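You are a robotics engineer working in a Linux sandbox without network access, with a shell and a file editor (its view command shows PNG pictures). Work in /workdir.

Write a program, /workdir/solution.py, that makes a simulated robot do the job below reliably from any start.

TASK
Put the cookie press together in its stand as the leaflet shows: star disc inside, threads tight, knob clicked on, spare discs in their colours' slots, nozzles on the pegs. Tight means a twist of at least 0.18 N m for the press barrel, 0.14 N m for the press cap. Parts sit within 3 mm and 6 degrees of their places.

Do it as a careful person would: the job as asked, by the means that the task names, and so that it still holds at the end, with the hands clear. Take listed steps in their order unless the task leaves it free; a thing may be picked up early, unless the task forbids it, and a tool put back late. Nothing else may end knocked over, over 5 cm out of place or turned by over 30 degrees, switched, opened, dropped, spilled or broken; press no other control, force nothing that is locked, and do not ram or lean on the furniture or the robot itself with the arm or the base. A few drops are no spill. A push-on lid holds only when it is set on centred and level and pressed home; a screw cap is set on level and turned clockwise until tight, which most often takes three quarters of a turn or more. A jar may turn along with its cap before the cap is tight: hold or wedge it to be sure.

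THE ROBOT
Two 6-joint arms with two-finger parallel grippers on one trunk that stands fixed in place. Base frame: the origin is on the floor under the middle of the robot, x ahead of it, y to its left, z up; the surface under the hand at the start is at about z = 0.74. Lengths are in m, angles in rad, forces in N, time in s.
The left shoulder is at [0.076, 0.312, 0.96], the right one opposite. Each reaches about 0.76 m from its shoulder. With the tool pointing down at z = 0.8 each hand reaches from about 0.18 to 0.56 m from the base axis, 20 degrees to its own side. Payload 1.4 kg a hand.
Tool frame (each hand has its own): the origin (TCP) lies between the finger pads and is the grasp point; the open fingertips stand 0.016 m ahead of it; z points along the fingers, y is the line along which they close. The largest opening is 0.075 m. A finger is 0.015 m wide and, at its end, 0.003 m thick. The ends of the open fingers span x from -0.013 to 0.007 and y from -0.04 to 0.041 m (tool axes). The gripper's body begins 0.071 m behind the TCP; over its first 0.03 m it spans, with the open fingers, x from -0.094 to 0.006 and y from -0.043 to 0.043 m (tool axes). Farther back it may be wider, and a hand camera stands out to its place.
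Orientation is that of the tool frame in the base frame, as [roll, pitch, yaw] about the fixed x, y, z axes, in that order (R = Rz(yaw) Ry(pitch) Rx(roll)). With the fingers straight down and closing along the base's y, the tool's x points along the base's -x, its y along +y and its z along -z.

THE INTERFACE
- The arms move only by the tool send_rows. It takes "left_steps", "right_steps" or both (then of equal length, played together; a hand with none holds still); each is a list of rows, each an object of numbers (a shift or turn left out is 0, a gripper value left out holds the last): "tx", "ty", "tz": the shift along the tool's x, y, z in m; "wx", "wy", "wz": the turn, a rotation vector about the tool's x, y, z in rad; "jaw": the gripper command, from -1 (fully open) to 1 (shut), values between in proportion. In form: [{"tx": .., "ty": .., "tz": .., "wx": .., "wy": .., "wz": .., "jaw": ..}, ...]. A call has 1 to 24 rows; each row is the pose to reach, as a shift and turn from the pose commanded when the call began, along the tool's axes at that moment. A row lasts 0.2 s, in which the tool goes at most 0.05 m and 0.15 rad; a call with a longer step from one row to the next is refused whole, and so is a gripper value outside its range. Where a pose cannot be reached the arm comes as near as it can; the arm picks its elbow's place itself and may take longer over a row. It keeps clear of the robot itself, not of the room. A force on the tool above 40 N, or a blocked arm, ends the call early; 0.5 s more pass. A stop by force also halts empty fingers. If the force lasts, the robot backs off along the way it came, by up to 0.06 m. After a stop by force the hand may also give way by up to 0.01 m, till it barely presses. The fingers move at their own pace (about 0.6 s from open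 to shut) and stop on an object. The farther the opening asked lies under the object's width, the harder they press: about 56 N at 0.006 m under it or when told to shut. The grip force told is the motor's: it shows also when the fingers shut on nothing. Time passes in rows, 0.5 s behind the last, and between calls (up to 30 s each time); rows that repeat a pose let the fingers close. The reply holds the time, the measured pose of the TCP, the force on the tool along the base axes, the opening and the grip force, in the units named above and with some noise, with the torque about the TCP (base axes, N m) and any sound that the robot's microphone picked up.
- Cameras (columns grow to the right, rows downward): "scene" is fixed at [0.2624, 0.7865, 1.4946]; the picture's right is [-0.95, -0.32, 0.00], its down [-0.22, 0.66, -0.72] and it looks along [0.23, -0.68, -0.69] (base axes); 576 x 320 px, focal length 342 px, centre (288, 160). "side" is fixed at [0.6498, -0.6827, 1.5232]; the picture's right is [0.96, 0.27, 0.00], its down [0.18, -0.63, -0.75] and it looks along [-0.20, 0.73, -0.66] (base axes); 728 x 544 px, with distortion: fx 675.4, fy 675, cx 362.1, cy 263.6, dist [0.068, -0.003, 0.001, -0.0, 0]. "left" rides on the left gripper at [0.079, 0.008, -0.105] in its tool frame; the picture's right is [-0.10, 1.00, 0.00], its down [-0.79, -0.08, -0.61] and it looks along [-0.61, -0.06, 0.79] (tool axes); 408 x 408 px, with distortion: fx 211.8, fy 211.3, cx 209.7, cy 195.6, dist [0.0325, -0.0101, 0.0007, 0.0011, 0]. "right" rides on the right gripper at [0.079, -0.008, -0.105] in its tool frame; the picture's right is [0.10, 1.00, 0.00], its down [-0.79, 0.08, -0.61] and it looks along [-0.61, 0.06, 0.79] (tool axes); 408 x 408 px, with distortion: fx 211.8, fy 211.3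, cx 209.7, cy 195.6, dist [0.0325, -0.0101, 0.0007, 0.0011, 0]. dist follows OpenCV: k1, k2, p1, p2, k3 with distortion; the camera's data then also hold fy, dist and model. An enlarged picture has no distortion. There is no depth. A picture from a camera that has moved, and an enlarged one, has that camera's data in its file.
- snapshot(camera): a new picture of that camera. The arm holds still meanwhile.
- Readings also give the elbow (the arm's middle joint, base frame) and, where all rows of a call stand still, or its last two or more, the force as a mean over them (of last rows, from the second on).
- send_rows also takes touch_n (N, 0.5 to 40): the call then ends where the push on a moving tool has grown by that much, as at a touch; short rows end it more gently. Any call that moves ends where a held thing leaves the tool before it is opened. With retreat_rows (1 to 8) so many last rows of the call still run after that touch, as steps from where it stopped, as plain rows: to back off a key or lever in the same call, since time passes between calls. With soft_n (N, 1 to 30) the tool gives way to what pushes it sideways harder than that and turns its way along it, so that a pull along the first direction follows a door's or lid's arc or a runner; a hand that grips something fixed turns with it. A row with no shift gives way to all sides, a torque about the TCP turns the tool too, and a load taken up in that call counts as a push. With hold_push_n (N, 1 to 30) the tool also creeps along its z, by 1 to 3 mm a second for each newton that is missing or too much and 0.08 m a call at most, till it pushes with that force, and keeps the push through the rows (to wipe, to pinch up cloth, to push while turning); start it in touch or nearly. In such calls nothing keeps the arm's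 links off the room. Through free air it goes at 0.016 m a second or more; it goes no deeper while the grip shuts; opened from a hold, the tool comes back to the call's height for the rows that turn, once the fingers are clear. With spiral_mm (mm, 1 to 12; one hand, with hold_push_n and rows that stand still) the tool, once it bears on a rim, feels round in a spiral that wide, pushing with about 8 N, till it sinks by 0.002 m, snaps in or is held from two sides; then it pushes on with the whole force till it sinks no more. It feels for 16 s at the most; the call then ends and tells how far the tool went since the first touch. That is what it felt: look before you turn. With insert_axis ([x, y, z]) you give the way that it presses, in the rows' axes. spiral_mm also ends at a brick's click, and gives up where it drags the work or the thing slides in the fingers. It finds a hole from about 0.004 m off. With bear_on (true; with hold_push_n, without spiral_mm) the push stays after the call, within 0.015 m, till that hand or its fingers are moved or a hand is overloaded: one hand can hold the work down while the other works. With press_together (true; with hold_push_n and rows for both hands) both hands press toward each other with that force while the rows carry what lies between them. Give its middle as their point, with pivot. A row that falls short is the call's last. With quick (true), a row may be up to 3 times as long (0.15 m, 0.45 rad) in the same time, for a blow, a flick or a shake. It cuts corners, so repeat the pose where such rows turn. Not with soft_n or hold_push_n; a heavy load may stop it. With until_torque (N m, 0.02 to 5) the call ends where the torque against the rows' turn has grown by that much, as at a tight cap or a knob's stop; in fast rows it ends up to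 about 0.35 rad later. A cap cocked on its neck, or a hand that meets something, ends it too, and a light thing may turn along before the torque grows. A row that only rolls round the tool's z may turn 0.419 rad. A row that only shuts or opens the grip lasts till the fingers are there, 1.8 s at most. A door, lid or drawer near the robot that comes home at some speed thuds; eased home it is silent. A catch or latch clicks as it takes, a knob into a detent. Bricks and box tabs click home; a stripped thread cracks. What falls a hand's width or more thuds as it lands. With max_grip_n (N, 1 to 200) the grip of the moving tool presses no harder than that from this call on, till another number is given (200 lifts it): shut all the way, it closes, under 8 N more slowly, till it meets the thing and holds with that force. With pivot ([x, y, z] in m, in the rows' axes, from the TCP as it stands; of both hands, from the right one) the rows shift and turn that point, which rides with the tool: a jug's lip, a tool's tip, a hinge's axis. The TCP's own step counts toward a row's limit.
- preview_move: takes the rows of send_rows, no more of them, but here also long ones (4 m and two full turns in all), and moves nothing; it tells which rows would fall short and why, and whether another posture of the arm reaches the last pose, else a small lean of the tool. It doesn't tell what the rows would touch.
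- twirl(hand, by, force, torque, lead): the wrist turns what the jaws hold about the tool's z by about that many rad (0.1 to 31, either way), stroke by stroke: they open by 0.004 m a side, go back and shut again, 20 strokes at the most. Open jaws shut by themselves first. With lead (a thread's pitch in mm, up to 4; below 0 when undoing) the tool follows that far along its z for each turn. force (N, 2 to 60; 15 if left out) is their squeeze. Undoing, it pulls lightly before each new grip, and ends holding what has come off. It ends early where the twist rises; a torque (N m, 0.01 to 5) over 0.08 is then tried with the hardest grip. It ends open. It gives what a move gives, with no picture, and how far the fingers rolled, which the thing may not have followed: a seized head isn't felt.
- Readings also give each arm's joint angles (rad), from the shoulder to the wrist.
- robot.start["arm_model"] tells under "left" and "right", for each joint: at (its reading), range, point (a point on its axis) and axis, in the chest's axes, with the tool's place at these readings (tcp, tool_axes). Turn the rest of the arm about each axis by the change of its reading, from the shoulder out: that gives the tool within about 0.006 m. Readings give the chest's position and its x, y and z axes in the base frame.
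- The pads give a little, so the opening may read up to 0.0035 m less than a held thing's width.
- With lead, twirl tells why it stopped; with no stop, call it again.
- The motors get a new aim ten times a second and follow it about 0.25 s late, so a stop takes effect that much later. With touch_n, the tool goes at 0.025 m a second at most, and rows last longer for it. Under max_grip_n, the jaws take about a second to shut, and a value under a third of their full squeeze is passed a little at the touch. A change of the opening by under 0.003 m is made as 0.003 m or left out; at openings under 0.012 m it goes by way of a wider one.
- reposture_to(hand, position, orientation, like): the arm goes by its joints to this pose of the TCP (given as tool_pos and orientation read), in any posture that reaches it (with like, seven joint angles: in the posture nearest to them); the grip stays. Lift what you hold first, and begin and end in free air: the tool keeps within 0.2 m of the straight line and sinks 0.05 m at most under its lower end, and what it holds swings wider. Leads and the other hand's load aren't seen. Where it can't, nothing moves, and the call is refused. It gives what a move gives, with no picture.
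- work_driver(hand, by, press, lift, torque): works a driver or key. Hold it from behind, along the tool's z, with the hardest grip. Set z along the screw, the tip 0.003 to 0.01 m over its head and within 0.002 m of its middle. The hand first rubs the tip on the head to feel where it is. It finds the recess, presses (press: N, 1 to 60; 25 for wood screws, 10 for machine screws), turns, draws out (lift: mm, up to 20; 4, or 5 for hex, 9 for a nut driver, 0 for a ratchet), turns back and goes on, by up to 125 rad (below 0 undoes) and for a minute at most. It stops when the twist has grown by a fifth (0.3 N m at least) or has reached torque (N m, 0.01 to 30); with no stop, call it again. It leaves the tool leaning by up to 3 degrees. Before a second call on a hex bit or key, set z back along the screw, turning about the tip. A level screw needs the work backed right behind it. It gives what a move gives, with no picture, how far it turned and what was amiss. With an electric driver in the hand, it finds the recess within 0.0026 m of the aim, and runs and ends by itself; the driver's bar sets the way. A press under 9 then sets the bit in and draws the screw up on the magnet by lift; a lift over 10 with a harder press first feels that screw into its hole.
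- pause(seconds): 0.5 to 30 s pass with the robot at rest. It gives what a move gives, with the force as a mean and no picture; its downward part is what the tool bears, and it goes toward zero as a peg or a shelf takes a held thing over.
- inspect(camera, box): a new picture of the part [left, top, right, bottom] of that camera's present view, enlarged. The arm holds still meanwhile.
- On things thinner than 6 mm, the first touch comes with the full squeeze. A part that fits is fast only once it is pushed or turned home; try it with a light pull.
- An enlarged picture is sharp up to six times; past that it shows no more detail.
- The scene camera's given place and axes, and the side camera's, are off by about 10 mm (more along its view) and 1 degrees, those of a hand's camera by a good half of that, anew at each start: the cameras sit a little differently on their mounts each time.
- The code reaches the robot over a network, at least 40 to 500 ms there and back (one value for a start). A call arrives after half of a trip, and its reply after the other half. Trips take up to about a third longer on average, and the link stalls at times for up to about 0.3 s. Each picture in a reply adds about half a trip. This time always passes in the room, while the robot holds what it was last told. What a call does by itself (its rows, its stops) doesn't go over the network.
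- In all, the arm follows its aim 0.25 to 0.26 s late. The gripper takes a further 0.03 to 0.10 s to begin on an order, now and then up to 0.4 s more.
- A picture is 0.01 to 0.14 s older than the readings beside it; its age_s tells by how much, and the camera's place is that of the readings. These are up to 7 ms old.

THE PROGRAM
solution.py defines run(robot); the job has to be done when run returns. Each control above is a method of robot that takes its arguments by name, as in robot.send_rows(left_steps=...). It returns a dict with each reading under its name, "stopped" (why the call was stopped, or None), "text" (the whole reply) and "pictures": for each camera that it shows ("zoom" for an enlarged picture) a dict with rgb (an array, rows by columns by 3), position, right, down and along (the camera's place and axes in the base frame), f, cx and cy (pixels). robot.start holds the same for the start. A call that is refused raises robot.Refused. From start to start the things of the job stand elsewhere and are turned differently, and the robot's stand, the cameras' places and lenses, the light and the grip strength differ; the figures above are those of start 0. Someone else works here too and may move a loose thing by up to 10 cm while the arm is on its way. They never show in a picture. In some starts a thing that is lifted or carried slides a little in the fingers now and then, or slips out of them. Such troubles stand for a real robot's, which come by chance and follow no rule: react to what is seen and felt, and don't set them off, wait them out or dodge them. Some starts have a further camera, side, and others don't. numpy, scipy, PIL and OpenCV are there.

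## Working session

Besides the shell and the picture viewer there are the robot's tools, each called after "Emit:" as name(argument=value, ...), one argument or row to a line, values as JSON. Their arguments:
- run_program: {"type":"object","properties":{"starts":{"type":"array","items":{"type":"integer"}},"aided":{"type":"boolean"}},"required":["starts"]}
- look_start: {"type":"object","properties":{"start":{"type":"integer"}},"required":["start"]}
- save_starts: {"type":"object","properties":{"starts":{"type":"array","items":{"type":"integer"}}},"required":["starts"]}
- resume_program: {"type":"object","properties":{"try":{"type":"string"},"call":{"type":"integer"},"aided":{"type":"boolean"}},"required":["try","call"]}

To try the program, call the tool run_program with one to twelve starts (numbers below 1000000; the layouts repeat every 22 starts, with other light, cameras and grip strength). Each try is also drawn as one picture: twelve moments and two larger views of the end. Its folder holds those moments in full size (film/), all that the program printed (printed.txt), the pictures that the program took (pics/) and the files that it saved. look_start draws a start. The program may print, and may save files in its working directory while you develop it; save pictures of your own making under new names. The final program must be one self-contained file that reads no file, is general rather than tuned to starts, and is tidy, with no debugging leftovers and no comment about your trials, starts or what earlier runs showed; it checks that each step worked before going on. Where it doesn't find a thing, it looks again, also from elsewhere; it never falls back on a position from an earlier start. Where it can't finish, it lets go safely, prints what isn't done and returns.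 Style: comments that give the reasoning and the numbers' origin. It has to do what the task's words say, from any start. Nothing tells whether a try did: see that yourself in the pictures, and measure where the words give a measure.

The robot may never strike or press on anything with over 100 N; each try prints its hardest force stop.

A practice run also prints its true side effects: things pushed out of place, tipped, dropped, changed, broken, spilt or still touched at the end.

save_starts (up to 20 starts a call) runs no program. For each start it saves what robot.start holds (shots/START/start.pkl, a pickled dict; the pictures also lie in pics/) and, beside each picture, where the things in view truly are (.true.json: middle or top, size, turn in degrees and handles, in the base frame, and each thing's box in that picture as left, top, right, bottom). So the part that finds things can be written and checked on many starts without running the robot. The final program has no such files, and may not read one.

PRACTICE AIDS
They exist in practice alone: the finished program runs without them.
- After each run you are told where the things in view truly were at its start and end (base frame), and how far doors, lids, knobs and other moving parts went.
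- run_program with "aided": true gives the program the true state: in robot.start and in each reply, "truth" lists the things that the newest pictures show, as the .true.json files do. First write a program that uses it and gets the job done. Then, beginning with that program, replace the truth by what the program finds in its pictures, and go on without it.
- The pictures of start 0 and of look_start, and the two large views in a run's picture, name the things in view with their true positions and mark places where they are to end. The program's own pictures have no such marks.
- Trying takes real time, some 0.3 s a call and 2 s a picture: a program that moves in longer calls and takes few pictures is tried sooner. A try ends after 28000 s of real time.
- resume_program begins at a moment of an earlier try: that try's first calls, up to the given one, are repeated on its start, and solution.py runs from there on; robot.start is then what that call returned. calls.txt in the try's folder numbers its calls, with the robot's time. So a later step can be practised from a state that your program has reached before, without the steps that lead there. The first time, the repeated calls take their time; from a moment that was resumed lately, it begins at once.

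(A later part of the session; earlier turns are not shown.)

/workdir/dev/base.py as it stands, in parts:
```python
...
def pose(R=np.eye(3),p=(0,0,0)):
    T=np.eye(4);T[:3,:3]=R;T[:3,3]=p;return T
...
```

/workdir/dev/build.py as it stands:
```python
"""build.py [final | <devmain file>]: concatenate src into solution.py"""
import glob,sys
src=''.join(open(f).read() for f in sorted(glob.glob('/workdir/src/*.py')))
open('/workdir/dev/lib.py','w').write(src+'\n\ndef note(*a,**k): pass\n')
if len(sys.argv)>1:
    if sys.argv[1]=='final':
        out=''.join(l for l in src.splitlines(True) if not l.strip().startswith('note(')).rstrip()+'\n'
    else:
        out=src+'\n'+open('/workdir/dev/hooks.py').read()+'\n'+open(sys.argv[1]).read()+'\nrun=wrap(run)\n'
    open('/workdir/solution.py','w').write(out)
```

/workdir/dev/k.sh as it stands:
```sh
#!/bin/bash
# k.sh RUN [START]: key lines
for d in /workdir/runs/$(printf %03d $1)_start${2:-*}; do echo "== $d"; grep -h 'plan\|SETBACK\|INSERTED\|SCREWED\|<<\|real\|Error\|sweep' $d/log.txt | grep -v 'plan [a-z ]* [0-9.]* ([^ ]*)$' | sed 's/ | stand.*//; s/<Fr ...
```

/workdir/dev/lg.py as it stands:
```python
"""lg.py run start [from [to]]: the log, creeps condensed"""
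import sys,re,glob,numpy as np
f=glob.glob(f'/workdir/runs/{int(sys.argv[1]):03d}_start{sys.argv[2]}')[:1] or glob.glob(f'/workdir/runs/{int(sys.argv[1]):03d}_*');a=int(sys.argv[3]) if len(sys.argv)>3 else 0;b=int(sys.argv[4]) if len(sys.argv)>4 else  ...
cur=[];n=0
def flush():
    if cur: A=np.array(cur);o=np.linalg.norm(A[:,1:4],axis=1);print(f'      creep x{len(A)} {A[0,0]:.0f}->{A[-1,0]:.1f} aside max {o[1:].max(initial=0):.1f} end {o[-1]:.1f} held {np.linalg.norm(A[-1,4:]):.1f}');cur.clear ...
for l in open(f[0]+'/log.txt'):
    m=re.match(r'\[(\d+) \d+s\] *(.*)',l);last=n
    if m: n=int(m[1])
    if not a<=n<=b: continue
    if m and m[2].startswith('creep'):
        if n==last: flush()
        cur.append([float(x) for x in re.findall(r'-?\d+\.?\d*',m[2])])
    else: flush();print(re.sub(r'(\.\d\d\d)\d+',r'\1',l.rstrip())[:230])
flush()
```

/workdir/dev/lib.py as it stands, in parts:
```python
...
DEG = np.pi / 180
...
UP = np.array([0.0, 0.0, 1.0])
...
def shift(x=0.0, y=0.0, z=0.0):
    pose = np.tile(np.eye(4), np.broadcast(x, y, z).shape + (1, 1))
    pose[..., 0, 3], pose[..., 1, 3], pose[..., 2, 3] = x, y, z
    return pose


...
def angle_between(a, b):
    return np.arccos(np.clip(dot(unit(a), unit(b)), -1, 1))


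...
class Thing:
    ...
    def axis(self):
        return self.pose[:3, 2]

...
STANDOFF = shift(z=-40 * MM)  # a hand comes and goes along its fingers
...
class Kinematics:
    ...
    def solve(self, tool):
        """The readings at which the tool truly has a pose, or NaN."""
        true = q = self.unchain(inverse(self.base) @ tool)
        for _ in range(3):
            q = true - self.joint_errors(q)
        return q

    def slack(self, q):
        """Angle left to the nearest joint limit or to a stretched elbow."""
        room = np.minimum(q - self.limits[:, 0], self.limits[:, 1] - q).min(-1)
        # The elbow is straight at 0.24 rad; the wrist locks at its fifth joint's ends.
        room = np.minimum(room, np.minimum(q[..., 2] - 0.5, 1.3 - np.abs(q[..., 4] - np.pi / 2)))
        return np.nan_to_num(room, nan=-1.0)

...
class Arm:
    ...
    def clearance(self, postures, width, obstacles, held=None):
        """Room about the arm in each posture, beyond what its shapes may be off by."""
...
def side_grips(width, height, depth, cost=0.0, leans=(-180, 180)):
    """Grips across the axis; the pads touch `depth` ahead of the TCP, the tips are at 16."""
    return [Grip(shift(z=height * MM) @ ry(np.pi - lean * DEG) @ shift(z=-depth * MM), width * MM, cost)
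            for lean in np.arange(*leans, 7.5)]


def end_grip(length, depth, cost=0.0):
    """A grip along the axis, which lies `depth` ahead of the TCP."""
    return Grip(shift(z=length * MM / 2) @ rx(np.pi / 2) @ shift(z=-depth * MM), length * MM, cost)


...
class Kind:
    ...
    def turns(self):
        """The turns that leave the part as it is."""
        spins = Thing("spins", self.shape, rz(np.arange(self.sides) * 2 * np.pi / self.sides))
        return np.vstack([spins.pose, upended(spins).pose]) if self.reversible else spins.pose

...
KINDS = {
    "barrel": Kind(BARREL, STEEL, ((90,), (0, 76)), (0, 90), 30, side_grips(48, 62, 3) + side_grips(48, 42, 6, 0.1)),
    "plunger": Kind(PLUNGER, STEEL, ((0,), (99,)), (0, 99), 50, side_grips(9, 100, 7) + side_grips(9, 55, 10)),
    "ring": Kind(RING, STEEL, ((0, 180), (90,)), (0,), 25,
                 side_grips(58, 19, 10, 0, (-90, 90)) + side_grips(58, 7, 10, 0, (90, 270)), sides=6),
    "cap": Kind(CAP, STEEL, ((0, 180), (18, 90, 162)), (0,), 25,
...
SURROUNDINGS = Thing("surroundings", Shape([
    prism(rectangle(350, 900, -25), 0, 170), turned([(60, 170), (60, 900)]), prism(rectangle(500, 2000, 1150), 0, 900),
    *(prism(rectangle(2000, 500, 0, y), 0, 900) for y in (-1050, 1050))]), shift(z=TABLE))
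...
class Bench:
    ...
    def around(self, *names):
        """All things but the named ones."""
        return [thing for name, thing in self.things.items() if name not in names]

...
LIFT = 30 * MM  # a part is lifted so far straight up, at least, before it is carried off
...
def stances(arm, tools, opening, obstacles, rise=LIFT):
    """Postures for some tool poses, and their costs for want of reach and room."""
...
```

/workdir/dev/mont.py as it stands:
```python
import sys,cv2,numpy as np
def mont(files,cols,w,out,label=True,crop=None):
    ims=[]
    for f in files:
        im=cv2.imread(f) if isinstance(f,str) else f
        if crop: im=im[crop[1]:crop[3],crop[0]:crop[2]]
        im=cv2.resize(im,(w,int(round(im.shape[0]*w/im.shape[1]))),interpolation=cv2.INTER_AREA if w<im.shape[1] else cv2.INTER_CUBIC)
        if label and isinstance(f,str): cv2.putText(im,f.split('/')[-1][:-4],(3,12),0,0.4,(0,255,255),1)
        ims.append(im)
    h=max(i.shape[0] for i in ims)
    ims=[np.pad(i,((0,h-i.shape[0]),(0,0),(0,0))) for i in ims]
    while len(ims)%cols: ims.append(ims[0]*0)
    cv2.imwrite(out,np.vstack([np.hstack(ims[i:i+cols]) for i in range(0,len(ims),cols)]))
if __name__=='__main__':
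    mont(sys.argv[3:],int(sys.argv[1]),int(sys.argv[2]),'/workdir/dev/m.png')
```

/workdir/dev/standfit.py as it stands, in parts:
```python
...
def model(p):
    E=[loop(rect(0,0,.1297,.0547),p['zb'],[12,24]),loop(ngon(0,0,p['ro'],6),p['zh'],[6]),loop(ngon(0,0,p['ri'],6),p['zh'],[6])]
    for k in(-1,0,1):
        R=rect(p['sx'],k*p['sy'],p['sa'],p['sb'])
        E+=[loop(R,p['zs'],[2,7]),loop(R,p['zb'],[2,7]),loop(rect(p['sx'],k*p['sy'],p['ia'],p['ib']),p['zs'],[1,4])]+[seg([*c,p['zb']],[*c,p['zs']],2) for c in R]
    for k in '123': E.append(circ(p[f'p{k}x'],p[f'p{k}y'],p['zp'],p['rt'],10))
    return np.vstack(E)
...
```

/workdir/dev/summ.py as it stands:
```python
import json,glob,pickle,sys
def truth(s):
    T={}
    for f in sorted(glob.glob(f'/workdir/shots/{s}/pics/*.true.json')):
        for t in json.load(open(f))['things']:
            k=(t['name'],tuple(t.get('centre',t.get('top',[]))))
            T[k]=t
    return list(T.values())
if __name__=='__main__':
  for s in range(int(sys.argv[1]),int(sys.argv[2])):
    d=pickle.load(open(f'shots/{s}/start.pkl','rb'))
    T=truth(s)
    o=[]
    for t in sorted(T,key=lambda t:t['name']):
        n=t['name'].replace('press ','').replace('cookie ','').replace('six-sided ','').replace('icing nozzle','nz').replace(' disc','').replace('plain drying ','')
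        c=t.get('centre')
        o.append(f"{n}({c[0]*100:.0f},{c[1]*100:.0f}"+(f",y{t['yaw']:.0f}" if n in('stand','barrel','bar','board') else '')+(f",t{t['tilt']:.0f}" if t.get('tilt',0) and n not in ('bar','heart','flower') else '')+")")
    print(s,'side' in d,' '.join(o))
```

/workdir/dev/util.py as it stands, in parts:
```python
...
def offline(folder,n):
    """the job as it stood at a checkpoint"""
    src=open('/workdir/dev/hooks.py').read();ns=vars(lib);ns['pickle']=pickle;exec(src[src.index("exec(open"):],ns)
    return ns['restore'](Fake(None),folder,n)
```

Emit:
run_program(
  starts=[67,69,72,73,74,79,80,87],
  aided=true,
)

```text
start 67: the program ran to its end; ended at 1569 s after 1304 calls; force stops 0; side effects: none; picture: runs/035_start67/film.png
truly, at the start (base frame, m): cookie press stand middle [0.589, 0.056, 0.756], turned -94.0 degrees; six-sided press ring middle [0.472, 0.266, 0.76], turned 60.0 degrees; star disc middle [0.476, -0.267, 0.761], turned 114.0 degrees; heart disc middle [0.526, -0.261, 0.773], turned 94.0 degrees; flower disc middle [0.605, -0.256, 0.773], turned 94.0 degrees; bar disc middle [0.565, -0.259, 0.773], turned 94.0 degrees; press plunger middle [0.564, -0.158, 0.806], turned -54.0 degrees; icing nozzle middle [0.471, 0.402, 0.771], turned -25.0 degrees; icing nozzle middle [0.462, 0.343, 0.771], turned 160.0 degrees; icing nozzle middle [0.53, 0.394, 0.771], turned 49.0 degrees; press barrel middle [0.601, 0.378, 0.774], turned 36.0 degrees; press cap middle [0.568, 0.278, 0.758], turned 75.0 degrees; press knob middle [0.449, -0.131, 0.763], turned 9.0 degrees; plain drying board middle [0.54, 0.357, 0.745], turned -85.0 degrees; striped tea towel middle [0.57, -0.43, 0.763], its own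 corners [[0.57, -0.462, 0.741], [0.68, -0.37, 0.749], [0.567, -0.375, 0.779], [0.414, -0.519, 0.741]], 21% lying open; slotted drying board middle [0.542, -0.205, 0.752], turned -86.0 degrees
truly, at the end (base frame, m): cookie press stand middle [0.589, 0.056, 0.756], turned -94.0 degrees; six-sided press ring middle [0.589, 0.056, 0.768], turned 22.0 degrees; star disc middle [0.589, 0.056, 0.762], turned 132.0 degrees; heart disc middle [0.615, -0.035, 0.782], turned 87.0 degrees; flower disc middle [0.582, -0.032, 0.782], turned 86.0 degrees; bar disc middle [0.55, -0.029, 0.782], turned 85.0 degrees; press plunger middle [0.589, 0.056, 0.819], turned -27.0 degrees; icing nozzle middle [0.572, 0.163, 0.779], turned -63.0 degrees; icing nozzle middle [0.621, 0.139, 0.779], turned 169.0 degrees; icing nozzle middle [0.569, 0.119, 0.779], turned 17.0 degrees; press barrel middle [0.589, 0.056, 0.805], turned 79.0 degrees; press cap middle [0.589, 0.056, 0.844], turned -9.0 degrees; press knob middle [0.589, 0.056, 0.877], turned 10.0 degrees; striped tea towel middle [0.57, -0.43, 0.763], its own corners [[0.57, -0.462, 0.741], [0.68, -0.37, 0.749], [0.567, -0.375, 0.779], [0.414, -0.519, 0.741]], 21% lying open; plain drying board middle [0.541, 0.357, 0.745], turned -85.0 degrees
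The cookie press is put together.

start 69: the program ran to its end; ended at 1800 s after 1376 calls; force stops 0; side effects: none; picture: runs/035_start69/film.png
truly, at the start (base frame, m): cookie press stand middle [0.501, 0.12, 0.756], turned -27.0 degrees; six-sided press ring middle [0.478, 0.355, 0.76], turned -140.0 degrees; star disc middle [0.474, -0.235, 0.761], turned 114.0 degrees; heart disc middle [0.524, -0.229, 0.773], turned 94.0 degrees; flower disc middle [0.603, -0.223, 0.773], turned 94.0 degrees; bar disc middle [0.563, -0.226, 0.773], turned 94.0 degrees; press plunger middle [0.335, -0.086, 0.753], turned 106.0 degrees; icing nozzle middle [0.675, 0.384, 0.75], turned 128.0 degrees; icing nozzle middle [0.545, 0.451, 0.771], turned 3.0 degrees; icing nozzle middle [0.436, 0.441, 0.771], turned -34.0 degrees; press barrel middle [0.608, 0.451, 0.774], turned -130.0 degrees; press cap middle [0.575, 0.293, 0.756], turned -164.0 degrees; press knob middle [0.517, -0.11, 0.763], turned -125.0 degrees; slotted drying board middle [0.54, -0.172, 0.752], turned -86.0 degrees; plain drying board middle [0.509, 0.408, 0.745], turned -100.0 degrees; striped tea towel middle [0.57, -0.38, 0.763], its own corners [[0.57, -0.412, 0.741], [0.68, -0.32, 0.749], [0.567, -0.325, 0.779], [0.414, -0.469, 0.741]], 21% lying open
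truly, at the end (base frame, m): cookie press stand middle [0.501, 0.12, 0.756], turned -27.0 degrees; six-sided press ring middle [0.501, 0.12, 0.768], turned -151.0 degrees; star disc middle [0.5, 0.12, 0.762], turned 29.0 degrees; heart disc middle [0.594, 0.108, 0.782], turned 153.0 degrees; flower disc middle [0.579, 0.079, 0.781], turned 154.0 degrees; bar disc middle [0.563, 0.051, 0.782], turned 154.0 degrees; press plunger middle [0.502, 0.12, 0.819], turned 94.0 degrees; icing nozzle middle [0.436, 0.182, 0.779], turned -27.0 degrees; icing nozzle middle [0.395, 0.146, 0.779], turned -19.0 degrees; icing nozzle middle [0.435, 0.126, 0.779], turned -102.0 degrees; press barrel middle [0.501, 0.12, 0.805], turned -151.0 degrees; press cap middle [0.501, 0.12, 0.844], turned -153.0 degrees; press knob middle [0.502, 0.12, 0.877], turned -98.0 degrees; plain drying board middle [0.509, 0.408, 0.745], turned -100.0 degrees; striped tea towel middle [0.57, -0.38, 0.763], its own corners [[0.57, -0.412, 0.741], [0.68, -0.32, 0.749], [0.567, -0.325, 0.779], [0.414, -0.469, 0.741]], 21% lying open
The cookie press is put together.

start 72: the program ran to its end; ended at 1052 s after 1177 calls; force stops 0; side effects: none; picture: runs/035_start72/film.png
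truly, at the start (base frame, m): cookie press stand middle [0.57, 0.171, 0.756], turned 104.0 degrees; six-sided press ring middle [0.448, 0.429, 0.76], turned 81.0 degrees; star disc middle [0.437, -0.19, 0.761], turned 117.0 degrees; heart disc middle [0.486, -0.181, 0.773], turned 97.0 degrees; flower disc middle [0.565, -0.171, 0.773], turned 97.0 degrees; bar disc middle [0.526, -0.176, 0.773], turned 97.0 degrees; press plunger middle [0.706, -0.165, 0.753], turned -88.0 degrees; icing nozzle middle [0.43, 0.496, 0.771], turned -162.0 degrees; icing nozzle middle [0.521, 0.551, 0.771], turned 43.0 degrees; icing nozzle middle [0.512, 0.503, 0.771], turned 89.0 degrees; press barrel middle [0.631, 0.517, 0.774], turned -156.0 degrees; press cap middle [0.552, 0.428, 0.758], turned -35.0 degrees; press knob middle [0.45, -0.098, 0.763], turned 52.0 degrees; striped tea towel middle [0.57, -0.33, 0.763], its own corners [[0.57, -0.362, 0.741], [0.68, -0.27, 0.749], [0.567, -0.275, 0.779], [0.414, -0.419, 0.741]], 21% lying open; plain drying board middle [0.529, 0.453, 0.745], turned -91.0 degrees; slotted drying board middle [0.499, -0.124, 0.752], turned -83.0 degrees
truly, at the end (base frame, m): cookie press stand middle [0.568, 0.171, 0.756], turned 105.0 degrees; six-sided press ring middle [0.568, 0.17, 0.768], turned 45.0 degrees; star disc middle [0.568, 0.171, 0.762], turned 166.0 degrees; heart disc middle [0.514, 0.246, 0.782], turned 105.0 degrees; flower disc middle [0.545, 0.254, 0.782], turned 105.0 degrees; bar disc middle [0.577, 0.264, 0.782], turned 105.0 degrees; press plunger middle [0.706, -0.165, 0.753], turned -88.0 degrees; icing nozzle middle [0.606, 0.119, 0.779], turned 159.0 degrees; icing nozzle middle [0.62, 0.075, 0.779], turned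 32.0 degrees; icing nozzle middle [0.564, 0.081, 0.779], turned 16.0 degrees; press barrel middle [0.627, 0.515, 0.774], turned -151.0 degrees; press cap middle [0.552, 0.428, 0.758], turned -35.0 degrees; press knob middle [0.448, -0.097, 0.763], turned 52.0 degrees; plain drying board middle [0.529, 0.453, 0.745], turned -91.0 degrees; striped tea towel middle [0.57, -0.33, 0.763], its own corners [[0.57, -0.362, 0.741], [0.68, -0.27, 0.749], [0.567, -0.275, 0.779], [0.414, -0.419, 0.741]], 21% lying open
Setback: the red disc does not sit right
Setback: no way to get the barrel to its place
Setback: no way to get the barrel to its place
Setback: no way to get the barrel to its place
Setback: no way to get the barrel to its place
Setback: no way to get the barrel to its place
Setback: no way to get the barrel to its place
Not done: barrel, plunger, cap, knob

start 73: the program ran to its end; ended at 1744 s after 1417 calls; force stops 0; side effects: none; picture: runs/035_start73/film.png
truly, at the start (base frame, m): cookie press stand middle [0.519, 0.092, 0.756], turned 142.0 degrees; six-sided press ring middle [0.427, 0.298, 0.76], turned -156.0 degrees; star disc middle [0.475, -0.267, 0.761], turned 114.0 degrees; heart disc middle [0.525, -0.26, 0.773], turned 94.0 degrees; flower disc middle [0.604, -0.255, 0.773], turned 94.0 degrees; bar disc middle [0.564, -0.257, 0.773], turned 94.0 degrees; press plunger middle [0.634, -0.105, 0.806], turned 5.0 degrees; icing nozzle middle [0.439, 0.514, 0.75], turned 167.0 degrees; icing nozzle middle [0.427, 0.398, 0.771], turned 4.0 degrees; icing nozzle middle [0.527, 0.427, 0.771], turned 96.0 degrees; press barrel middle [0.613, 0.437, 0.774], turned -165.0 degrees; press cap middle [0.581, 0.316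, 0.758], turned -41.0 degrees; press knob middle [0.429, -0.037, 0.753], turned 71.0 degrees; slotted drying board middle [0.541, -0.204, 0.752], turned -86.0 degrees; plain drying board middle [0.528, 0.345, 0.745], turned -90.0 degrees
truly, at the end (base frame, m): cookie press stand middle [0.519, 0.092, 0.756], turned 142.0 degrees; six-sided press ring middle [0.519, 0.092, 0.768], turned 139.0 degrees; star disc middle [0.518, 0.092, 0.762], turned 169.0 degrees; heart disc middle [0.428, 0.121, 0.782], turned 143.0 degrees; flower disc middle [0.449, 0.146, 0.781], turned 144.0 degrees; bar disc middle [0.47, 0.173, 0.782], turned 142.0 degrees; press plunger middle [0.519, 0.092, 0.819], turned 27.0 degrees; icing nozzle middle [0.57, 0.019, 0.779], turned 104.0 degrees; icing nozzle middle [0.58, 0.074, 0.779], turned -90.0 degrees; icing nozzle middle [0.618, 0.046, 0.779], turned 36.0 degrees; press barrel middle [0.519, 0.092, 0.805], turned 108.0 degrees; press cap middle [0.519, 0.092, 0.844], turned -90.0 degrees; press knob middle [0.519, 0.092, 0.877], turned 145.0 degrees; plain drying board middle [0.528, 0.345, 0.745], turned -90.0 degrees; striped tea towel middle [0.57, -0.43, 0.763], its own corners [[0.57, -0.462, 0.741], [0.68, -0.37, 0.749], [0.567, -0.375, 0.779], [0.414, -0.519, 0.741]], 21% lying open
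Setback: the left arm was stopped: stopped in row 5 (left hand): the held thing left the tool; the commanded pose is now the measured one
The cookie press is put together.

start 74: the program ran to its end; ended at 932 s after 821 calls; force stops 0; side effects: none; picture: runs/035_start74/film.png
truly, at the start (base frame, m): cookie press stand middle [0.547, 0.058, 0.756], turned 135.0 degrees; six-sided press ring middle [0.549, 0.25, 0.76], turned 95.0 degrees; star disc middle [0.501, -0.288, 0.761], turned 113.0 degrees; heart disc middle [0.551, -0.282, 0.773], turned 93.0 degrees; flower disc middle [0.631, -0.278, 0.773], turned 93.0 degrees; bar disc middle [0.591, -0.28, 0.773], turned 93.0 degrees; press plunger middle [0.496, -0.181, 0.806], turned 87.0 degrees; icing nozzle middle [0.448, 0.408, 0.771], turned 103.0 degrees; icing nozzle middle [0.544, 0.336, 0.771], turned 55.0 degrees; icing nozzle middle [0.504, 0.395, 0.771], turned 103.0 degrees; press barrel middle [0.561, 0.429, 0.774], turned -79.0 degrees; press cap middle [0.63, 0.323, 0.758], turned 172.0 degrees; press knob middle [0.564, -0.197, 0.763], turned -118.0 degrees; striped tea towel middle [0.57, -0.43, 0.763], its own corners [[0.57, -0.462, 0.741], [0.68, -0.37, 0.749], [0.567, -0.375, 0.779], [0.414, -0.519, 0.741]], 21% lying open; plain drying board middle [0.533, 0.35, 0.745], turned -77.0 degrees
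truly, at the end (base frame, m): cookie press stand middle [0.547, 0.058, 0.756], turned 135.0 degrees; six-sided press ring middle [0.547, 0.058, 0.768], turned 75.0 degrees; star disc middle [0.549, 0.06, 0.769], turned 160.0 degrees; heart disc middle [0.461, 0.096, 0.781], turned 135.0 degrees; flower disc middle [0.484, 0.121, 0.782], turned 136.0 degrees; bar disc middle [0.508, 0.143, 0.782], turned 135.0 degrees; press plunger middle [0.494, -0.181, 0.806], turned 87.0 degrees; icing nozzle middle [0.605, 0.033, 0.779], turned 109.0 degrees; icing nozzle middle [0.638, 0.001, 0.779], turned 36.0 degrees; icing nozzle middle [0.589, -0.021, 0.779], turned 47.0 degrees; press barrel middle [0.566, 0.415, 0.774], turned -90.0 degrees; press cap middle [0.63, 0.323, 0.758], turned 172.0 degrees; press knob middle [0.562, -0.198, 0.763], turned -118.0 degrees; plain drying board middle [0.533, 0.35, 0.745], turned -77.0 degrees; striped tea towel middle [0.57, -0.43, 0.763], its own corners [[0.57, -0.462, 0.741], [0.68, -0.37, 0.749], [0.567, -0.375, 0.779], [0.414, -0.519, 0.741]], 21% lying open
Setback: the star disc does not sit right
Setback: no way to get the star disc to its place
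Setback: no way to get the star disc to its place
Setback: no way to get the star disc to its place
Setback: no way to get the star disc to its place
Setback: no way to get the star disc to its place
Not done: star disc, barrel, plunger, cap, knob

start 79: the program ran to its end; ended at 1975 s after 1509 calls; force stops 0; side effects: none; picture: runs/035_start79/film.png
truly, at the start (base frame, m): cookie press stand middle [0.56, 0.117, 0.756], turned -120.0 degrees; six-sided press ring middle [0.529, 0.397, 0.76], turned -33.0 degrees; star disc middle [0.463, -0.225, 0.761], turned 113.0 degrees; heart disc middle [0.513, -0.22, 0.773], turned 93.0 degrees; flower disc middle [0.593, -0.216, 0.773], turned 93.0 degrees; bar disc middle [0.553, -0.218, 0.773], turned 93.0 degrees; press plunger middle [0.328, -0.102, 0.753], turned 133.0 degrees; icing nozzle middle [0.573, 0.302, 0.771], turned 115.0 degrees; icing nozzle middle [0.599, 0.547, 0.75], turned 43.0 degrees; icing nozzle middle [0.436, 0.484, 0.771], turned 77.0 degrees; press barrel middle [0.515, 0.51, 0.772], turned 95.0 degrees; press cap middle [0.638, 0.403, 0.757], turned 130.0 degrees; press knob middle [0.619, -0.122, 0.763], turned 6.0 degrees; striped tea towel middle [0.57, -0.38, 0.763], its own corners [[0.57, -0.412, 0.741], [0.68, -0.32, 0.749], [0.567, -0.325, 0.779], [0.414, -0.469, 0.741]], 21% lying open; plain drying board middle [0.528, 0.395, 0.745], turned -90.0 degrees; slotted drying board middle [0.531, -0.164, 0.752], turned -87.0 degrees
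truly, at the end (base frame, m): cookie press stand middle [0.56, 0.117, 0.756], turned -120.0 degrees; six-sided press ring middle [0.56, 0.117, 0.768], turned -63.0 degrees; star disc middle [0.559, 0.116, 0.762], turned 164.0 degrees; heart disc middle [0.544, 0.023, 0.782], turned -121.0 degrees; flower disc middle [0.516, 0.04, 0.782], turned 60.0 degrees; bar disc middle [0.486, 0.057, 0.782], turned -120.0 degrees; press plunger middle [0.56, 0.117, 0.82], turned 29.0 degrees; icing nozzle middle [0.568, 0.181, 0.779], turned 98.0 degrees; icing nozzle middle [0.625, 0.178, 0.779], turned -83.0 degrees; icing nozzle middle [0.591, 0.22, 0.779], turned 63.0 degrees; press barrel middle [0.56, 0.117, 0.805], turned 156.0 degrees; press cap middle [0.738, 0.333, 0.75], turned -4.0 degrees; press knob middle [0.618, -0.122, 0.763], turned 6.0 degrees; plain drying board middle [0.528, 0.395, 0.745], turned -90.0 degrees; striped tea towel middle [0.57, -0.38, 0.763], its own corners [[0.57, -0.412, 0.741], [0.68, -0.32, 0.749], [0.567, -0.325, 0.779], [0.414, -0.469, 0.741]], 21% lying open
Setback: the right arm is stretched out
Setback: the left arm was stopped: stopped in row 5 (left hand): the held thing left the tool; the commanded pose is now the measured one
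Setback: no way to get the cap to its place
Setback: no way to get the cap to its place
Setback: no way to get the cap to its place
Setback: no way to get the cap to its place
Setback: no way to get the cap to its place
Not done: cap, knob

start 80: the program ran to its end; ended at 1341 s after 1154 calls; force stops 0; side effects: none; picture: runs/035_start80/film.png
truly, at the start (base frame, m): cookie press stand middle [0.474, 0.184, 0.756], turned -160.0 degrees; six-sided press ring middle [0.449, 0.381, 0.76], turned 95.0 degrees; star disc middle [0.433, -0.16, 0.761], turned 104.0 degrees; heart disc middle [0.483, -0.163, 0.773], turned 84.0 degrees; flower disc middle [0.563, -0.172, 0.773], turned 84.0 degrees; bar disc middle [0.523, -0.167, 0.773], turned 84.0 degrees; press plunger middle [0.539, -0.047, 0.806], turned -120.0 degrees; icing nozzle middle [0.454, 0.514, 0.771], turned 83.0 degrees; icing nozzle middle [0.424, 0.454, 0.771], turned -120.0 degrees; icing nozzle middle [0.684, 0.444, 0.75], turned -75.0 degrees; press barrel middle [0.562, 0.43, 0.774], turned -125.0 degrees; press cap middle [0.553, 0.342, 0.758], turned 140.0 degrees; press knob middle [0.44, -0.047, 0.763], turned 9.0 degrees; striped tea towel middle [0.57, -0.33, 0.763], its own corners [[0.57, -0.362, 0.741], [0.68, -0.27, 0.749], [0.567, -0.275, 0.779], [0.414, -0.419, 0.741]], 21% lying open; plain drying board middle [0.514, 0.431, 0.745], turned -97.0 degrees; slotted drying board middle [0.509, -0.111, 0.752], turned -96.0 degrees
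truly, at the end (base frame, m): cookie press stand middle [0.474, 0.184, 0.756], turned -160.0 degrees; six-sided press ring middle [0.474, 0.185, 0.768], turned 21.0 degrees; star disc middle [0.477, 0.185, 0.769], turned 163.0 degrees; heart disc middle [0.404, 0.123, 0.782], turned 20.0 degrees; flower disc middle [0.39, 0.154, 0.782], turned -160.0 degrees; bar disc middle [0.381, 0.185, 0.781], turned 20.0 degrees; press plunger middle [0.539, -0.048, 0.806], turned -121.0 degrees; icing nozzle middle [0.564, 0.243, 0.779], turned 78.0 degrees; icing nozzle middle [0.521, 0.227, 0.779], turned -154.0 degrees; icing nozzle middle [0.684, 0.444, 0.75], turned -75.0 degrees; press barrel middle [0.555, 0.414, 0.774], turned -112.0 degrees; press cap middle [0.553, 0.342, 0.758], turned 140.0 degrees; press knob middle [0.442, -0.105, 0.763], turned 11.0 degrees; plain drying board middle [0.514, 0.431, 0.745], turned -97.0 degrees; striped tea towel middle [0.57, -0.33, 0.763], its own corners [[0.57, -0.362, 0.741], [0.68, -0.27, 0.749], [0.567, -0.275, 0.779], [0.414, -0.419, 0.741]], 21% lying open
Setback: no way to get the third nozzle to its place
Setback: no way to get the third nozzle to its place
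Setback: no way to get the third nozzle to its place
Setback: no way to get the third nozzle to its place
Setback: no way to get the third nozzle to its place
Setback: no way to get the third nozzle to its place
Setback: the star disc does not sit right
Setback: the fingers met something at the star disc
Setback: the fingers met something at the star disc
Setback: the fingers met something at the star disc
Setback: the fingers met something at the star disc
Setback: the fingers met something at the star disc
Not done: third nozzle, star disc, barrel, plunger, cap, knob

start 87: the program ran to its end; ended at 1594 s after 1659 calls; force stops 0; side effects: none; picture: runs/035_start87/film.png
truly, at the start (base frame, m): cookie press stand middle [0.473, -0.043, 0.756], turned 30.0 degrees; six-sided press ring middle [0.435, 0.187, 0.76], turned -3.0 degrees; star disc middle [0.415, -0.371, 0.761], turned 115.0 degrees; heart disc middle [0.465, -0.363, 0.773], turned 95.0 degrees; flower disc middle [0.544, -0.356, 0.773], turned 95.0 degrees; bar disc middle [0.505, -0.359, 0.773], turned 95.0 degrees; press plunger middle [0.559, -0.199, 0.806], turned -19.0 degrees; icing nozzle middle [0.519, 0.333, 0.771], turned 140.0 degrees; icing nozzle middle [0.554, 0.236, 0.771], turned 30.0 degrees; icing nozzle middle [0.421, 0.304, 0.771], turned 62.0 degrees; press barrel middle [0.615, 0.287, 0.774], turned 167.0 degrees; press cap middle [0.631, 0.158, 0.756], turned -162.0 degrees; press knob middle [0.47, -0.29, 0.763], turned -43.0 degrees; plain drying board middle [0.523, 0.237, 0.745], turned -87.0 degrees; slotted drying board middle [0.48, -0.306, 0.752], turned -85.0 degrees; striped tea towel middle [0.57, -0.53, 0.763], its own corners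 [[0.57, -0.562, 0.741], [0.68, -0.47, 0.749], [0.567, -0.475, 0.779], [0.414, -0.619, 0.741]], 21% lying open
truly, at the end (base frame, m): cookie press stand middle [0.473, -0.043, 0.756], turned 30.0 degrees; six-sided press ring middle [0.473, -0.043, 0.768], turned -34.0 degrees; star disc middle [0.474, -0.043, 0.762], turned -14.0 degrees; heart disc middle [0.534, 0.03, 0.782], turned -150.0 degrees; flower disc middle [0.55, 0.001, 0.782], turned 30.0 degrees; bar disc middle [0.566, -0.028, 0.782], turned -150.0 degrees; press plunger middle [0.473, -0.043, 0.819], turned -12.0 degrees; icing nozzle middle [0.433, -0.092, 0.779], turned 102.0 degrees; icing nozzle middle [0.386, -0.062, 0.779], turned -8.0 degrees; icing nozzle middle [0.393, -0.116, 0.779], turned 68.0 degrees; press barrel middle [0.473, -0.043, 0.805], turned 112.0 degrees; press cap middle [0.473, -0.043, 0.844], turned 81.0 degrees; press knob middle [0.473, -0.043, 0.877], turned -10.0 degrees; slotted drying board middle [0.478, -0.306, 0.752], turned -86.0 degrees; striped tea towel middle [0.57, -0.53, 0.763], its own corners [[0.57, -0.562, 0.741], [0.68, -0.47, 0.749], [0.567, -0.475, 0.779], [0.414, -0.619, 0.741]], 21% lying open; plain drying board middle [0.523, 0.237, 0.745], turned -87.0 degrees
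Setback: the ring is not where it should be
Setback: the cap does not go in
Setback: the cap does not go in
The cookie press is put together.
```

```bash
cd /workdir; W=190 bash dev/k.sh 35 | grep '==\|SETBACK\|star\|<<\|real' | awk '{k=$0; sub(/^\[[0-9]*\]/,"",k); if(!(k in s)||$1=="==")print; s[k]=1}'
```

```text
== /workdir/runs/035_start67
[538] plan star disc 1.7577 R47/45 (0.59,0.06,t0)
[579] INSERTED star disc [-0.3 -0.3 -0.1 -0.9 0.4 -0. ] star disc [0.589, 0.055, 0.762] y136 t0
[1246]    << send_rows heard: snap
[1304] real 2472 in calls 2072 cpu 150 MB 552
== /workdir/runs/035_start69
[587] plan star disc 1.6468 R47/38 (0.51,0.12,t0)
[606] plan star disc 1.7253 L47/0 (0.51,0.12,t0)
[663] INSERTED star disc [-1.6 0.8 -0.2 -0.1 -0.1 0. ] star disc [0.499, 0.12, 0.762] y33 t180
[1376] real 2870 in calls 2283 cpu 248 MB 547
== /workdir/runs/035_start72
[321] SETBACK red disc the red disc does not sit right [ 2238 in run>,  2193 in fit>]
[898] plan star disc 1.6518 L47/38 (0.58,0.16,t0)
[953] INSERTED star disc [-0.2 0.4 -0.2 0.3 0.4 0. ] star disc [0.568, 0.171, 0.762] y166 t0
[954] SETBACK barrel no way to get the barrel to its place [ 2238 in run>,  2184 in fit>,  2147 in insert>,  2136 in bring>]
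[1177] real 1684 in calls 1145 cpu 242 MB 586
== /workdir/runs/035_start73
[496]    << send_rows stopped in row 5 (left hand): the held thing left the tool; the commanded pose is now the measured one
[496] SETBACK ring the left arm was stopped: stopped in row 5 (left hand): the held thing left the tool; the commanded pose is now the measured one [ 1838 in take>,  948 in glide>,  936 in s
[592] plan star disc 1.6597 R47/38 (0.51,0.10,t0)
[610] plan star disc 1.7245 L47/0 (0.51,0.10,t0)
[695] INSERTED star disc [-2. 0.9 0. -1.2 -0.2 -0. ] star disc [0.517, 0.093, 0.762] y174 t180
[1417] real 2861 in calls 2243 cpu 295 MB 541
== /workdir/runs/035_start74
[535] plan star disc 1.6466 R47/38 (0.55,0.06,t0)
[598] INSERTED star disc [ 0.8 1.7 11.5 7.2 -3.9 -0. ] star disc [0.549, 0.06, 0.769] y160 t23
[598] SETBACK star disc the star disc does not sit right [ 2238 in run>,  2193 in fit>]
[637] plan star disc inf
[637] SETBACK star disc no way to get the star disc to its place [ 2238 in run>,  2184 in fit>,  2147 in insert>,  2136 in bring>]
[821] real 1329 in calls 847 cpu 217 MB 532
== /workdir/runs/035_start79
[274] SETBACK blue disc the right arm is stretched out [ 951 in withdraw>,  948 in glide>,  936 in send_shifts>,  870 in send>]
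[825] plan star disc 1.8296 R47/45 (0.56,0.11,t0)
[875] INSERTED star disc [-0.3 -0.4 -0.1 -0.5 0.3 0. ] star disc [0.56, 0.117, 0.762] y168 t0
[1246]    << send_rows heard: thud | stopped in row 5 (left hand): the held thing left the tool; the commanded pose is now the measured one
[1246] SETBACK cap the left arm was stopped: stopped in row 5 (left hand): the held thing left the tool; the commanded pose is now the measured one [ 1222 in go>,  1228 in go_to_any>,  924 i
[1295] SETBACK cap no way to get the cap to its place [ 2238 in run>,  2184 in fit>,  2147 in insert>,  2136 in bring>]
[1509] real 3119 in calls 2079 cpu 687 MB 624
== /workdir/runs/035_start80
[504] SETBACK third nozzle no way to get the third nozzle to its place [ 2238 in run>,  2184 in fit>,  2147 in insert>,  2136 in bring>]
[799] plan star disc 1.6172 L47/30 (0.48,0.18,t0)
[854] INSERTED star disc [ 1. 1.4 14.7 4. -2.1 -0. ] star disc [0.477, 0.185, 0.769] y163 t22
[893] plan star disc 2.1269 L47/0 (0.48,0.18,t0)
[906] SETBACK star disc the fingers met something at the star disc [ 2131 in bring>,  1837 in take>,  1833 in seize>,  1822 in close_on>]
[945] plan star disc 2.0141 L47/0 (0.48,0.18,t0)
[997] plan star disc 2.6794 L47/-7 (0.48,0.18,t0)
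[1049] plan star disc 2.6085 L47/0 (0.48,0.18,t0)
[1102] plan star disc 2.1422 L47/0 (0.48,0.18,t0)
[1154] real 2600 in calls 1180 cpu 1073 MB 591
== /workdir/runs/035_start87
[571] SETBACK ring the ring is not where it should be [ 1837 in take>,  1833 in seize>,  1817 in close_on>,  1743 in spot>]
[654] plan star disc 0.3695 R47/0 (0.48,-0.05,t0)
[705] INSERTED star disc [-0.7 -0.5 -0.1 1.5 1.8 0. ] star disc [0.472, -0.042, 0.762] y-8 t0
[1143] SETBACK cap the cap does not go in [ 2238 in run>,  2184 in fit>,  2160 in insert>]
[1659] real 2596 in calls 2218 cpu 191 MB 583
```

```bash
cd /workdir; python3 dev/lg.py 35 74 535 600 | cut -c1-170; python3 dev/lg.py 35 80 799 856 | cut -c1-170
```

```text
[535 637s] CHECKPOINT star disc
[535 637s] plan star disc 1.646 R47/38 (0.55,0.06,t0)
[538 645s] spot star disc 1 0.940 69 [-0.9 -2.3 1.4 -0.4 -0.7 0. ]
      creep x6 13->-0.3 aside max 2.0 end 1.3 held 0.0
[544 650s] spot star disc 1 0.943 69 [ 0.4 -0.6 0.2 0.1 -0.1 -0. ]
      creep x8 24->0.5 aside max 3.8 end 0.8 held 0.0
[553 660s] gripped 0.045 0.047 16.4
[555 662s] spot star disc 1 0.935 66 [-0.9 0.1 -0.8 -0.6 -1.2 -0. ]
[555 662s] plan star disc 1.335 (0.55,0.06,t0)
[558 669s] spot stand 1 0.855 161 [-0.3 -3.1 0.8 -0. 0.1 -0.2]
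[559 669s] spot stand 1 0.658 131 [ 1.5 -0. 0.9 0.1 0. 0. ]
[561 669s] spot ring 2 0.790 188 [-0.7 0.6 0.3 -0.4 0.8 0.1]
[563 669s] spot star disc 2 0.81 113 [-1.2 -0.7 0.5 -0.4 0.2 0. ]
[563 669s] askew [ 5.6 1.2 -19.1 0.4 -0.1 -0. ] [-0.3 0.8 0. ] star disc [0.541, 0.058, 0.803] y164 t1
      creep x5 16->0.6 aside max 3.7 end 0.4 held 0.0
[568 676s] spot stand 1 0.714 122 [ 1.6 0.2 1.2 -0.2 0.1 0.2]
[570 676s] spot star disc 2 0.889 113 [ 0.9 0.1 -0.2 0.5 0.3 0.2]
[570 676s] askew [-1.1 0.6 -3.1 -0.1 -0.5 -0. ] [-0.3 0.8 0. ] star disc [0.547, 0.058, 0.788] y164 t0
      creep x4 0->0.3 aside max 1.0 end 0.7 held 0.0
[574 680s] spot stand 1 0.687 121 [ 1.5 0.3 1.4 -0.2 0.2 0.3]
[576 680s] spot star disc 2 0.899 113 [ 0. 0.1 0. 0. 0. -0. ]
[576 680s] askew [-0.8 0.8 -3. -0. -0.6 -0. ] [-0.3 0.8 0. ] star disc [0.547, 0.058, 0.788] y164 t0
      creep x3 0->0.1 aside max 1.6 end 0.3 held 0.0
[579 683s] spot stand 1 0.702 119 [ 0.8 1.1 1.5 -0.2 0.1 0.3]
[581 683s] spot star disc 2 0.911 113 [ 0.1 0. -0.1 -0. -0. 0. ]
[581 683s] askew [-0.8 0.9 -2.9 -0. -0.6 -0. ] [-0.3 0.8 0. ] star disc [0.547, 0.058, 0.788] y164 t0
      creep x2 -0->0.3 aside max 0.4 end 0.4 held 0.0
      creep x8 3->0.1 aside max 2.7 end 2.3 held 4.7
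[593 696s] spot stand 1 0.882 160 [-0. -2.9 0.7 -0. 0. -0.1]
[594 696s] spot stand 1 0.717 130 [ 0.6 1.7 2. -0.1 0.1 0.3]
[596 696s] spot star disc 2 0.526 76 [ 0.9 1.8 11.5 7.2 -3.9 0. ]
[598 696s] wider star disc 0.581 124 [ 1.5 -0.6 14.2 -0.1 -4.3 0.1]
[598 696s] INSERTED star disc [ 0.8 1.7 11.5 7.2 -3.9 -0. ] star disc [0.549, 0.06, 0.769] y160 t23 | stand [0.547, 0.058, 0.756] y135 t0
[598 696s] SETBACK star disc the star disc does not sit right [<FrameSummary file solution.py, line 2238 in run>, <FrameSummary file solution.py, line 2193 in fit>]
[799 942s] CHECKPOINT star disc
[799 942s] plan star disc 1.617 L47/30 (0.48,0.18,t0)
[802 949s] spot star disc 1 0.970 69 [-0.2 -3.7 -0.9 0.6 -0. -0. ]
      creep x5 18->0.1 aside max 2.1 end 0.7 held 0.0
[807 952s] spot star disc 1 0.957 68 [ 0.5 0.6 0. 0. -0.2 -0. ]
      creep x8 25->0.3 aside max 1.7 end 0.9 held 0.0
[816 961s] gripped 0.045 0.047 16.2
[818 963s] spot star disc 1 0.942 65 [0. 0.6 0.4 1.1 0.1 0.1]
[818 963s] plan star disc 2.128 (0.48,0.18,t0)
[821 972s] spot stand 1 0.775 130 [-0. 2.8 1.5 0.1 -0.1 0.1]
[822 972s] spot stand 1 0.636 117 [-3.4 2.6 1.3 0.1 -0. 0.2]
[824 972s] spot ring 2 0.871 161 [-0.6 -0.3 0.3 -0.4 -0.3 -0.6]
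[826 972s] spot star disc 2 0.865 110 [-1.5 -0.1 1. 0.1 0.9 0. ]
[826 972s] askew [ 1.3 1.9 -14.6 0. -1.1 0. ] [-0.7 -0.2 0. ] star disc [0.472, 0.183, 0.799] y160 t0
      creep x6 12->-0.5 aside max 2.8 end 0.5 held 0.0
[832 978s] spot stand 1 0.744 138 [-0. 2.5 1.8 0.2 -0.1 0.1]
[834 978s] spot star disc 2 0.873 110 [ 0.2 0.2 -0.2 -0.2 -0.2 -0. ]
[834 978s] askew [-1.4 -0.1 -1.9 0.5 0. -0. ] [-0.7 -0.2 0. ] star disc [0.475, 0.184, 0.787] y160 t1
      creep x2 -1->-0.8 aside max 0.3 end 0.3 held 0.0
[836 980s] spot stand 1 0.730 139 [ 0.2 2.4 1.7 0.2 -0. 0.1]
[838 980s] spot star disc 2 0.873 109 [ 0.1 0.2 -0.1 -0. -0.1 -0. ]
[838 980s] askew [-0.8 -0.5 -2. 0.4 -0.2 -0. ] [-0.7 -0.2 0. ] star disc [0.474, 0.185, 0.787] y160 t1
      creep x7 2->1.2 aside max 3.2 end 3.1 held 0.3
[849 991s] spot stand 1 0.776 164 [-0.5 0.7 1.7 0.2 -0.1 -0.1]
[850 991s] spot stand 1 0.733 115 [-3. 2.8 1.3 0.1 -0.1 0.1]
[852 991s] spot star disc 2 0.527 133 [ 1.1 1.5 14.7 4. -2.1 -0. ]
[854 991s] wider star disc 0.576 132 [ 0.7 -2. 16.5 3.7 -0.1 2.6]
[854 991s] INSERTED star disc [ 1. 1.4 14.7 4. -2.1 -0. ] star disc [0.477, 0.185, 0.769] y163 t22 | stand [0.474, 0.184, 0.756] y-160 t0
[854 991s] SETBACK star disc the star disc does not sit right [<FrameSummary file solution.py, line 2238 in run>, <FrameSummary file solution.py, line 2193 in fit>]
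```

```bash
cd /workdir/dev; cat util.py | head -60; cat t30.py
```

```text
import sys,os,glob,json,pickle,time
sys.path.insert(0,'/workdir/dev')
os.system('python3 /workdir/dev/build.py')
import lib
from lib import *
from mont import mont
from summ import truth
np.set_printoptions(precision=3,suppress=True,linewidth=200)
def picture(f):
    c={k:(np.array(v) if isinstance(v,list) else v) for k,v in json.load(open(f[:-4]+'.json')).items()}
    im=cv2.imread(f)[...,::-1]
    if 'dist' in c:
        K=np.array([[c['f'],0,c['cx']-.5],[0,c.get('fy',c['f']),c['cy']-.5],[0,0,1]]);K2=K.copy();K2[1,1]=c['f']
        m=cv2.initUndistortRectifyMap(K,c['dist'].astype(float),None,K2,im.shape[1::-1],cv2.CV_32FC1);im=cv2.remap(im,*m,cv2.INTER_CUBIC,borderMode=cv2.BORDER_REPLICATE)
    c['rgb']=im;return c
def draw(v,things,k=2,others=(),gamma=.8,crop=None):
    im=cv2.resize((255*(v.rgb[...,::-1]/255.)**gamma).astype(np.uint8),None,fx=k,fy=k,interpolation=cv2.INTER_CUBIC)
    for t in things:
        for u in Trace(v,t,[o for o in others if o is not t]).pixels: cv2.circle(im,tuple(np.round(((u+.5)*k-.5)*16).astype(int)),int(8*k),(255,0,255),-1,cv2.LINE_AA,4)
    if crop is not None:
        u=(v.project(things[0].middle)*k).astype(int);r=int(crop*v.scale(things[0].middle)*k);im=cv2.getRectSubPix(im,(2*r,2*r),(float(u[0]),float(u[1])))
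    return im
def rundir(n): return glob.glob(f'/workdir/runs/{int(n[0]):03d}_start{n[1]}' if isinstance(n,tuple) else f'/workdir/runs/{int(n):03d}_*')[0]
class Fake:
    class Refused(Exception): pass
    def __init__(s,start): s.start=start
class Run:
    def __init__(s,n):
        s.dir=rundir(n);s.__dict__.update(pickle.load(open(s.dir+'/log.pkl','rb')));s.no=int(s.dir.split('start')[-1].split('_')[0])
        s.start=(s.extra or {}).get('start',s.start);s.readings=dict(s.start);s.arms={h:Arm(Fake(s.start),h,s.readings) for h in('left','right')};s.byn={v['n']:v for v in s.views}
    def view(s,r,own=True):
        if not isinstance(r,dict): r=s.byn[r]
        a=s.arms[r['side']];s.readings.update(r['readings'])
        if own: a.model.set_errors(r['errors']);a.model.mount=r['mount'];a.model.base=r.get('base',a.model.base)
        v=View(dict(rgb=cv2.imdecode(r['rgb'],1),f=r['f'],cx=r['c'][0],cy=r['c'][1]),a.model.camera(a.q),[*a.body()[:2],a.palm_front()]);v.rec=r;v.arm=a;return v
def offline(folder,n):
    """the job as it stood at a checkpoint"""
    src=open('/workdir/dev/hooks.py').read();ns=vars(lib);ns['pickle']=pickle;exec(src[src.index("exec(open"):],ns)
    return ns['restore'](Fake(None),folder,n)
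from mock import *
for s in map(int,sys.argv[1:]):
    job=setup(s);b=job.bench;p=job.planner
    n=[n for n in NOZZLES if b.things[n].axis[2]<.5][0];th=b.things[n];k=KINDS[n]
    for d in('red','green','blue'): b.things[d+' disc']=job.seat(d+' disc')
    o=[];t0=time.time()
    for yaw in range(0,360,30):
        t=th.at(shift(*th.middle)@rz(yaw*DEG)@ry(106*DEG)@shift(*-k.shape.middle));b.things[n]=t
        st,c=p.plan(t,job.seat(n),.033,0);o.append(f'{c:.1f}'+''.join(show(x)[0]+'e'*int(x.grip.width>.04) if isinstance(x,Hold) else '^' if x.axis[2]>.5 else '_' for x in st[:-1]))
    print(s,*o,f'{(time.time()-t0)/12:.0f}s',flush=True)
```

```bash
cd /workdir/dev; cat > t35.py <<'EOF'
from util import *
np.set_printoptions(precision=2,suppress=True,linewidth=200)
def table(job,name,grips,turns=None):
    b=job.bench;th=b.things[name];arm=b.arms[0];K=KINDS[name]
    print(name,th.middle,th.axis,'radial',np.degrees(np.arctan2(*(th.middle-arm.model.foot[:3,3])[1::-1])),'axis',np.degrees(np.arctan2(th.axis[1],th.axis[0])))
    obs=[*b.around(name),SURROUNDINGS]
    for label,gs in grips.items():
        best=[]
        for g in gs:
            tools=th.pose@K.turns@g.tool
            q=[arm.model.solve(p) for p in(tools,tools@STANDOFF,shift(z=LIFT)@tools)];sl=np.min([arm.model.slack(x) for x in q],0);ok=sl>0
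            if ok.any():
                room=np.minimum(arm.clearance(q[0][ok],g.opening,obs),arm.clearance(q[1][ok],g.opening,obs));own=arm.clearance(q[0][ok],g.opening,[th])
                c=stances(arm,tools[ok],g.opening,obs+[th])[1]
                best+=[(min(s/.2,r/.006+.3),s,r*1000,o*1000,cc,angle_between(t[:3,2],-UP)/DEG,t[2,1]) for s,r,o,cc,t in zip(sl[ok],room,own,c,tools[ok])]
        print(' ',label,*[np.array(x[1:]) for x in sorted(best,reverse=True)[:2]])
if __name__=='__main__':
    job=offline('035_start72',954)
    table(job,'barrel',{(h,d):side_grips(48,h,d) for h in(62,42,23) for d in(3,6,9,12)})
    job=offline('035_start80',504)
    table(job,'third nozzle',{**{(h,d):side_grips(25,h,d) for h in(13,4.5) for d in(11,13.5,15.5)},'end':[end_grip(42,12)],'end15':[end_grip(42,15)]})
EOF
python3 t35.py
```

```text
barrel [0.65 0.51 0.77] [-0.42  0.91 -0.  ] radial 19.35429696098853 axis 114.69925338697887
  (62, 3) [ 0.42 -4.07 -0.5    inf 42.24 -0.64] [ 0.52 -4.1  -0.5    inf 42.3   0.64]
  (62, 6) [ 0.34 -3.5   5.65   inf 30.    0.5 ] [ 0.42 -3.5   5.65   inf 30.   -0.5 ]
  (62, 9) [ 0.35 -0.91  5.75  2.13 30.    0.5 ] [ 0.44 -0.91  5.75  2.13 30.   -0.5 ]
  (62, 12) [ 0.37  1.69  5.68  0.6  30.    0.5 ] [ 0.45  1.69  5.68  0.59 30.   -0.5 ]
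  (42, 3) [ 0.39 -4.02 -0.47   inf 42.24 -0.64] [ 0.55 -4.07 -0.48   inf 42.3   0.64]
  (42, 6) [ 0.28 -3.45  5.65   inf 30.    0.5 ] [ 0.42 -3.45  5.65   inf 30.   -0.5 ]
  (42, 9) [ 0.3  -0.85  5.75  2.09 30.    0.5 ] [ 0.43 -0.85  5.75  2.08 30.   -0.5 ]
  (42, 12) [ 0.32  1.75  5.68  0.59 30.    0.5 ] [ 0.45  1.74  5.68  0.57 30.   -0.5 ]
  (23, 3) [ 0.58 -3.99 -0.45   inf 42.3   0.64] [ 0.35 -4.07 -0.44   inf 42.24 -0.64]
  (23, 6) [ 0.22 -3.39  5.65   inf 30.    0.5 ] [ 0.41 -3.4   5.65   inf 30.   -0.5 ]
  (23, 9) [ 0.24 -0.8   5.75  2.06 30.    0.5 ] [ 0.42 -0.8   5.75  2.04 30.   -0.5 ]
  (23, 12) [ 0.26  1.8   5.68  0.57 30.    0.5 ] [ 0.44  1.8   5.68  0.56 30.   -0.5 ]
third nozzle [0.7  0.43 0.75] [ 0.95  0.02 -0.3 ] radial 11.900029319051834 axis 1.3643649284201234
  (13, 11) [ 0.11 -8.25 -8.25   inf 50.73  0.74] [ 0.26 -9.02 -9.02   inf 57.65  0.84]
  (13, 13.5) [ 0.13 -6.67 -6.67   inf 50.73  0.74] [ 0.28 -7.68 -7.68   inf 57.65  0.84]
  (13, 15.5) [ 0.16 -5.41 -5.41   inf 50.73  0.74] [ 0.3  -6.61 -6.61   inf 57.65  0.84]
  (4.5, 11) [ 0.08 -4.34 -4.34   inf 44.11  0.63] [ 0.25 -5.72 -5.72   inf 50.73  0.74]
  (4.5, 13.5) [ 0.1  -2.55 -2.55   inf 44.11  0.63] [ 0.27 -4.14 -4.14   inf 50.73  0.74]
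  (4.5, 15.5) [ 0.12 -1.11 -1.11  2.81 44.11  0.63] [ 0.29 -2.87 -2.87   inf 50.73  0.74]
  end
  end15
```

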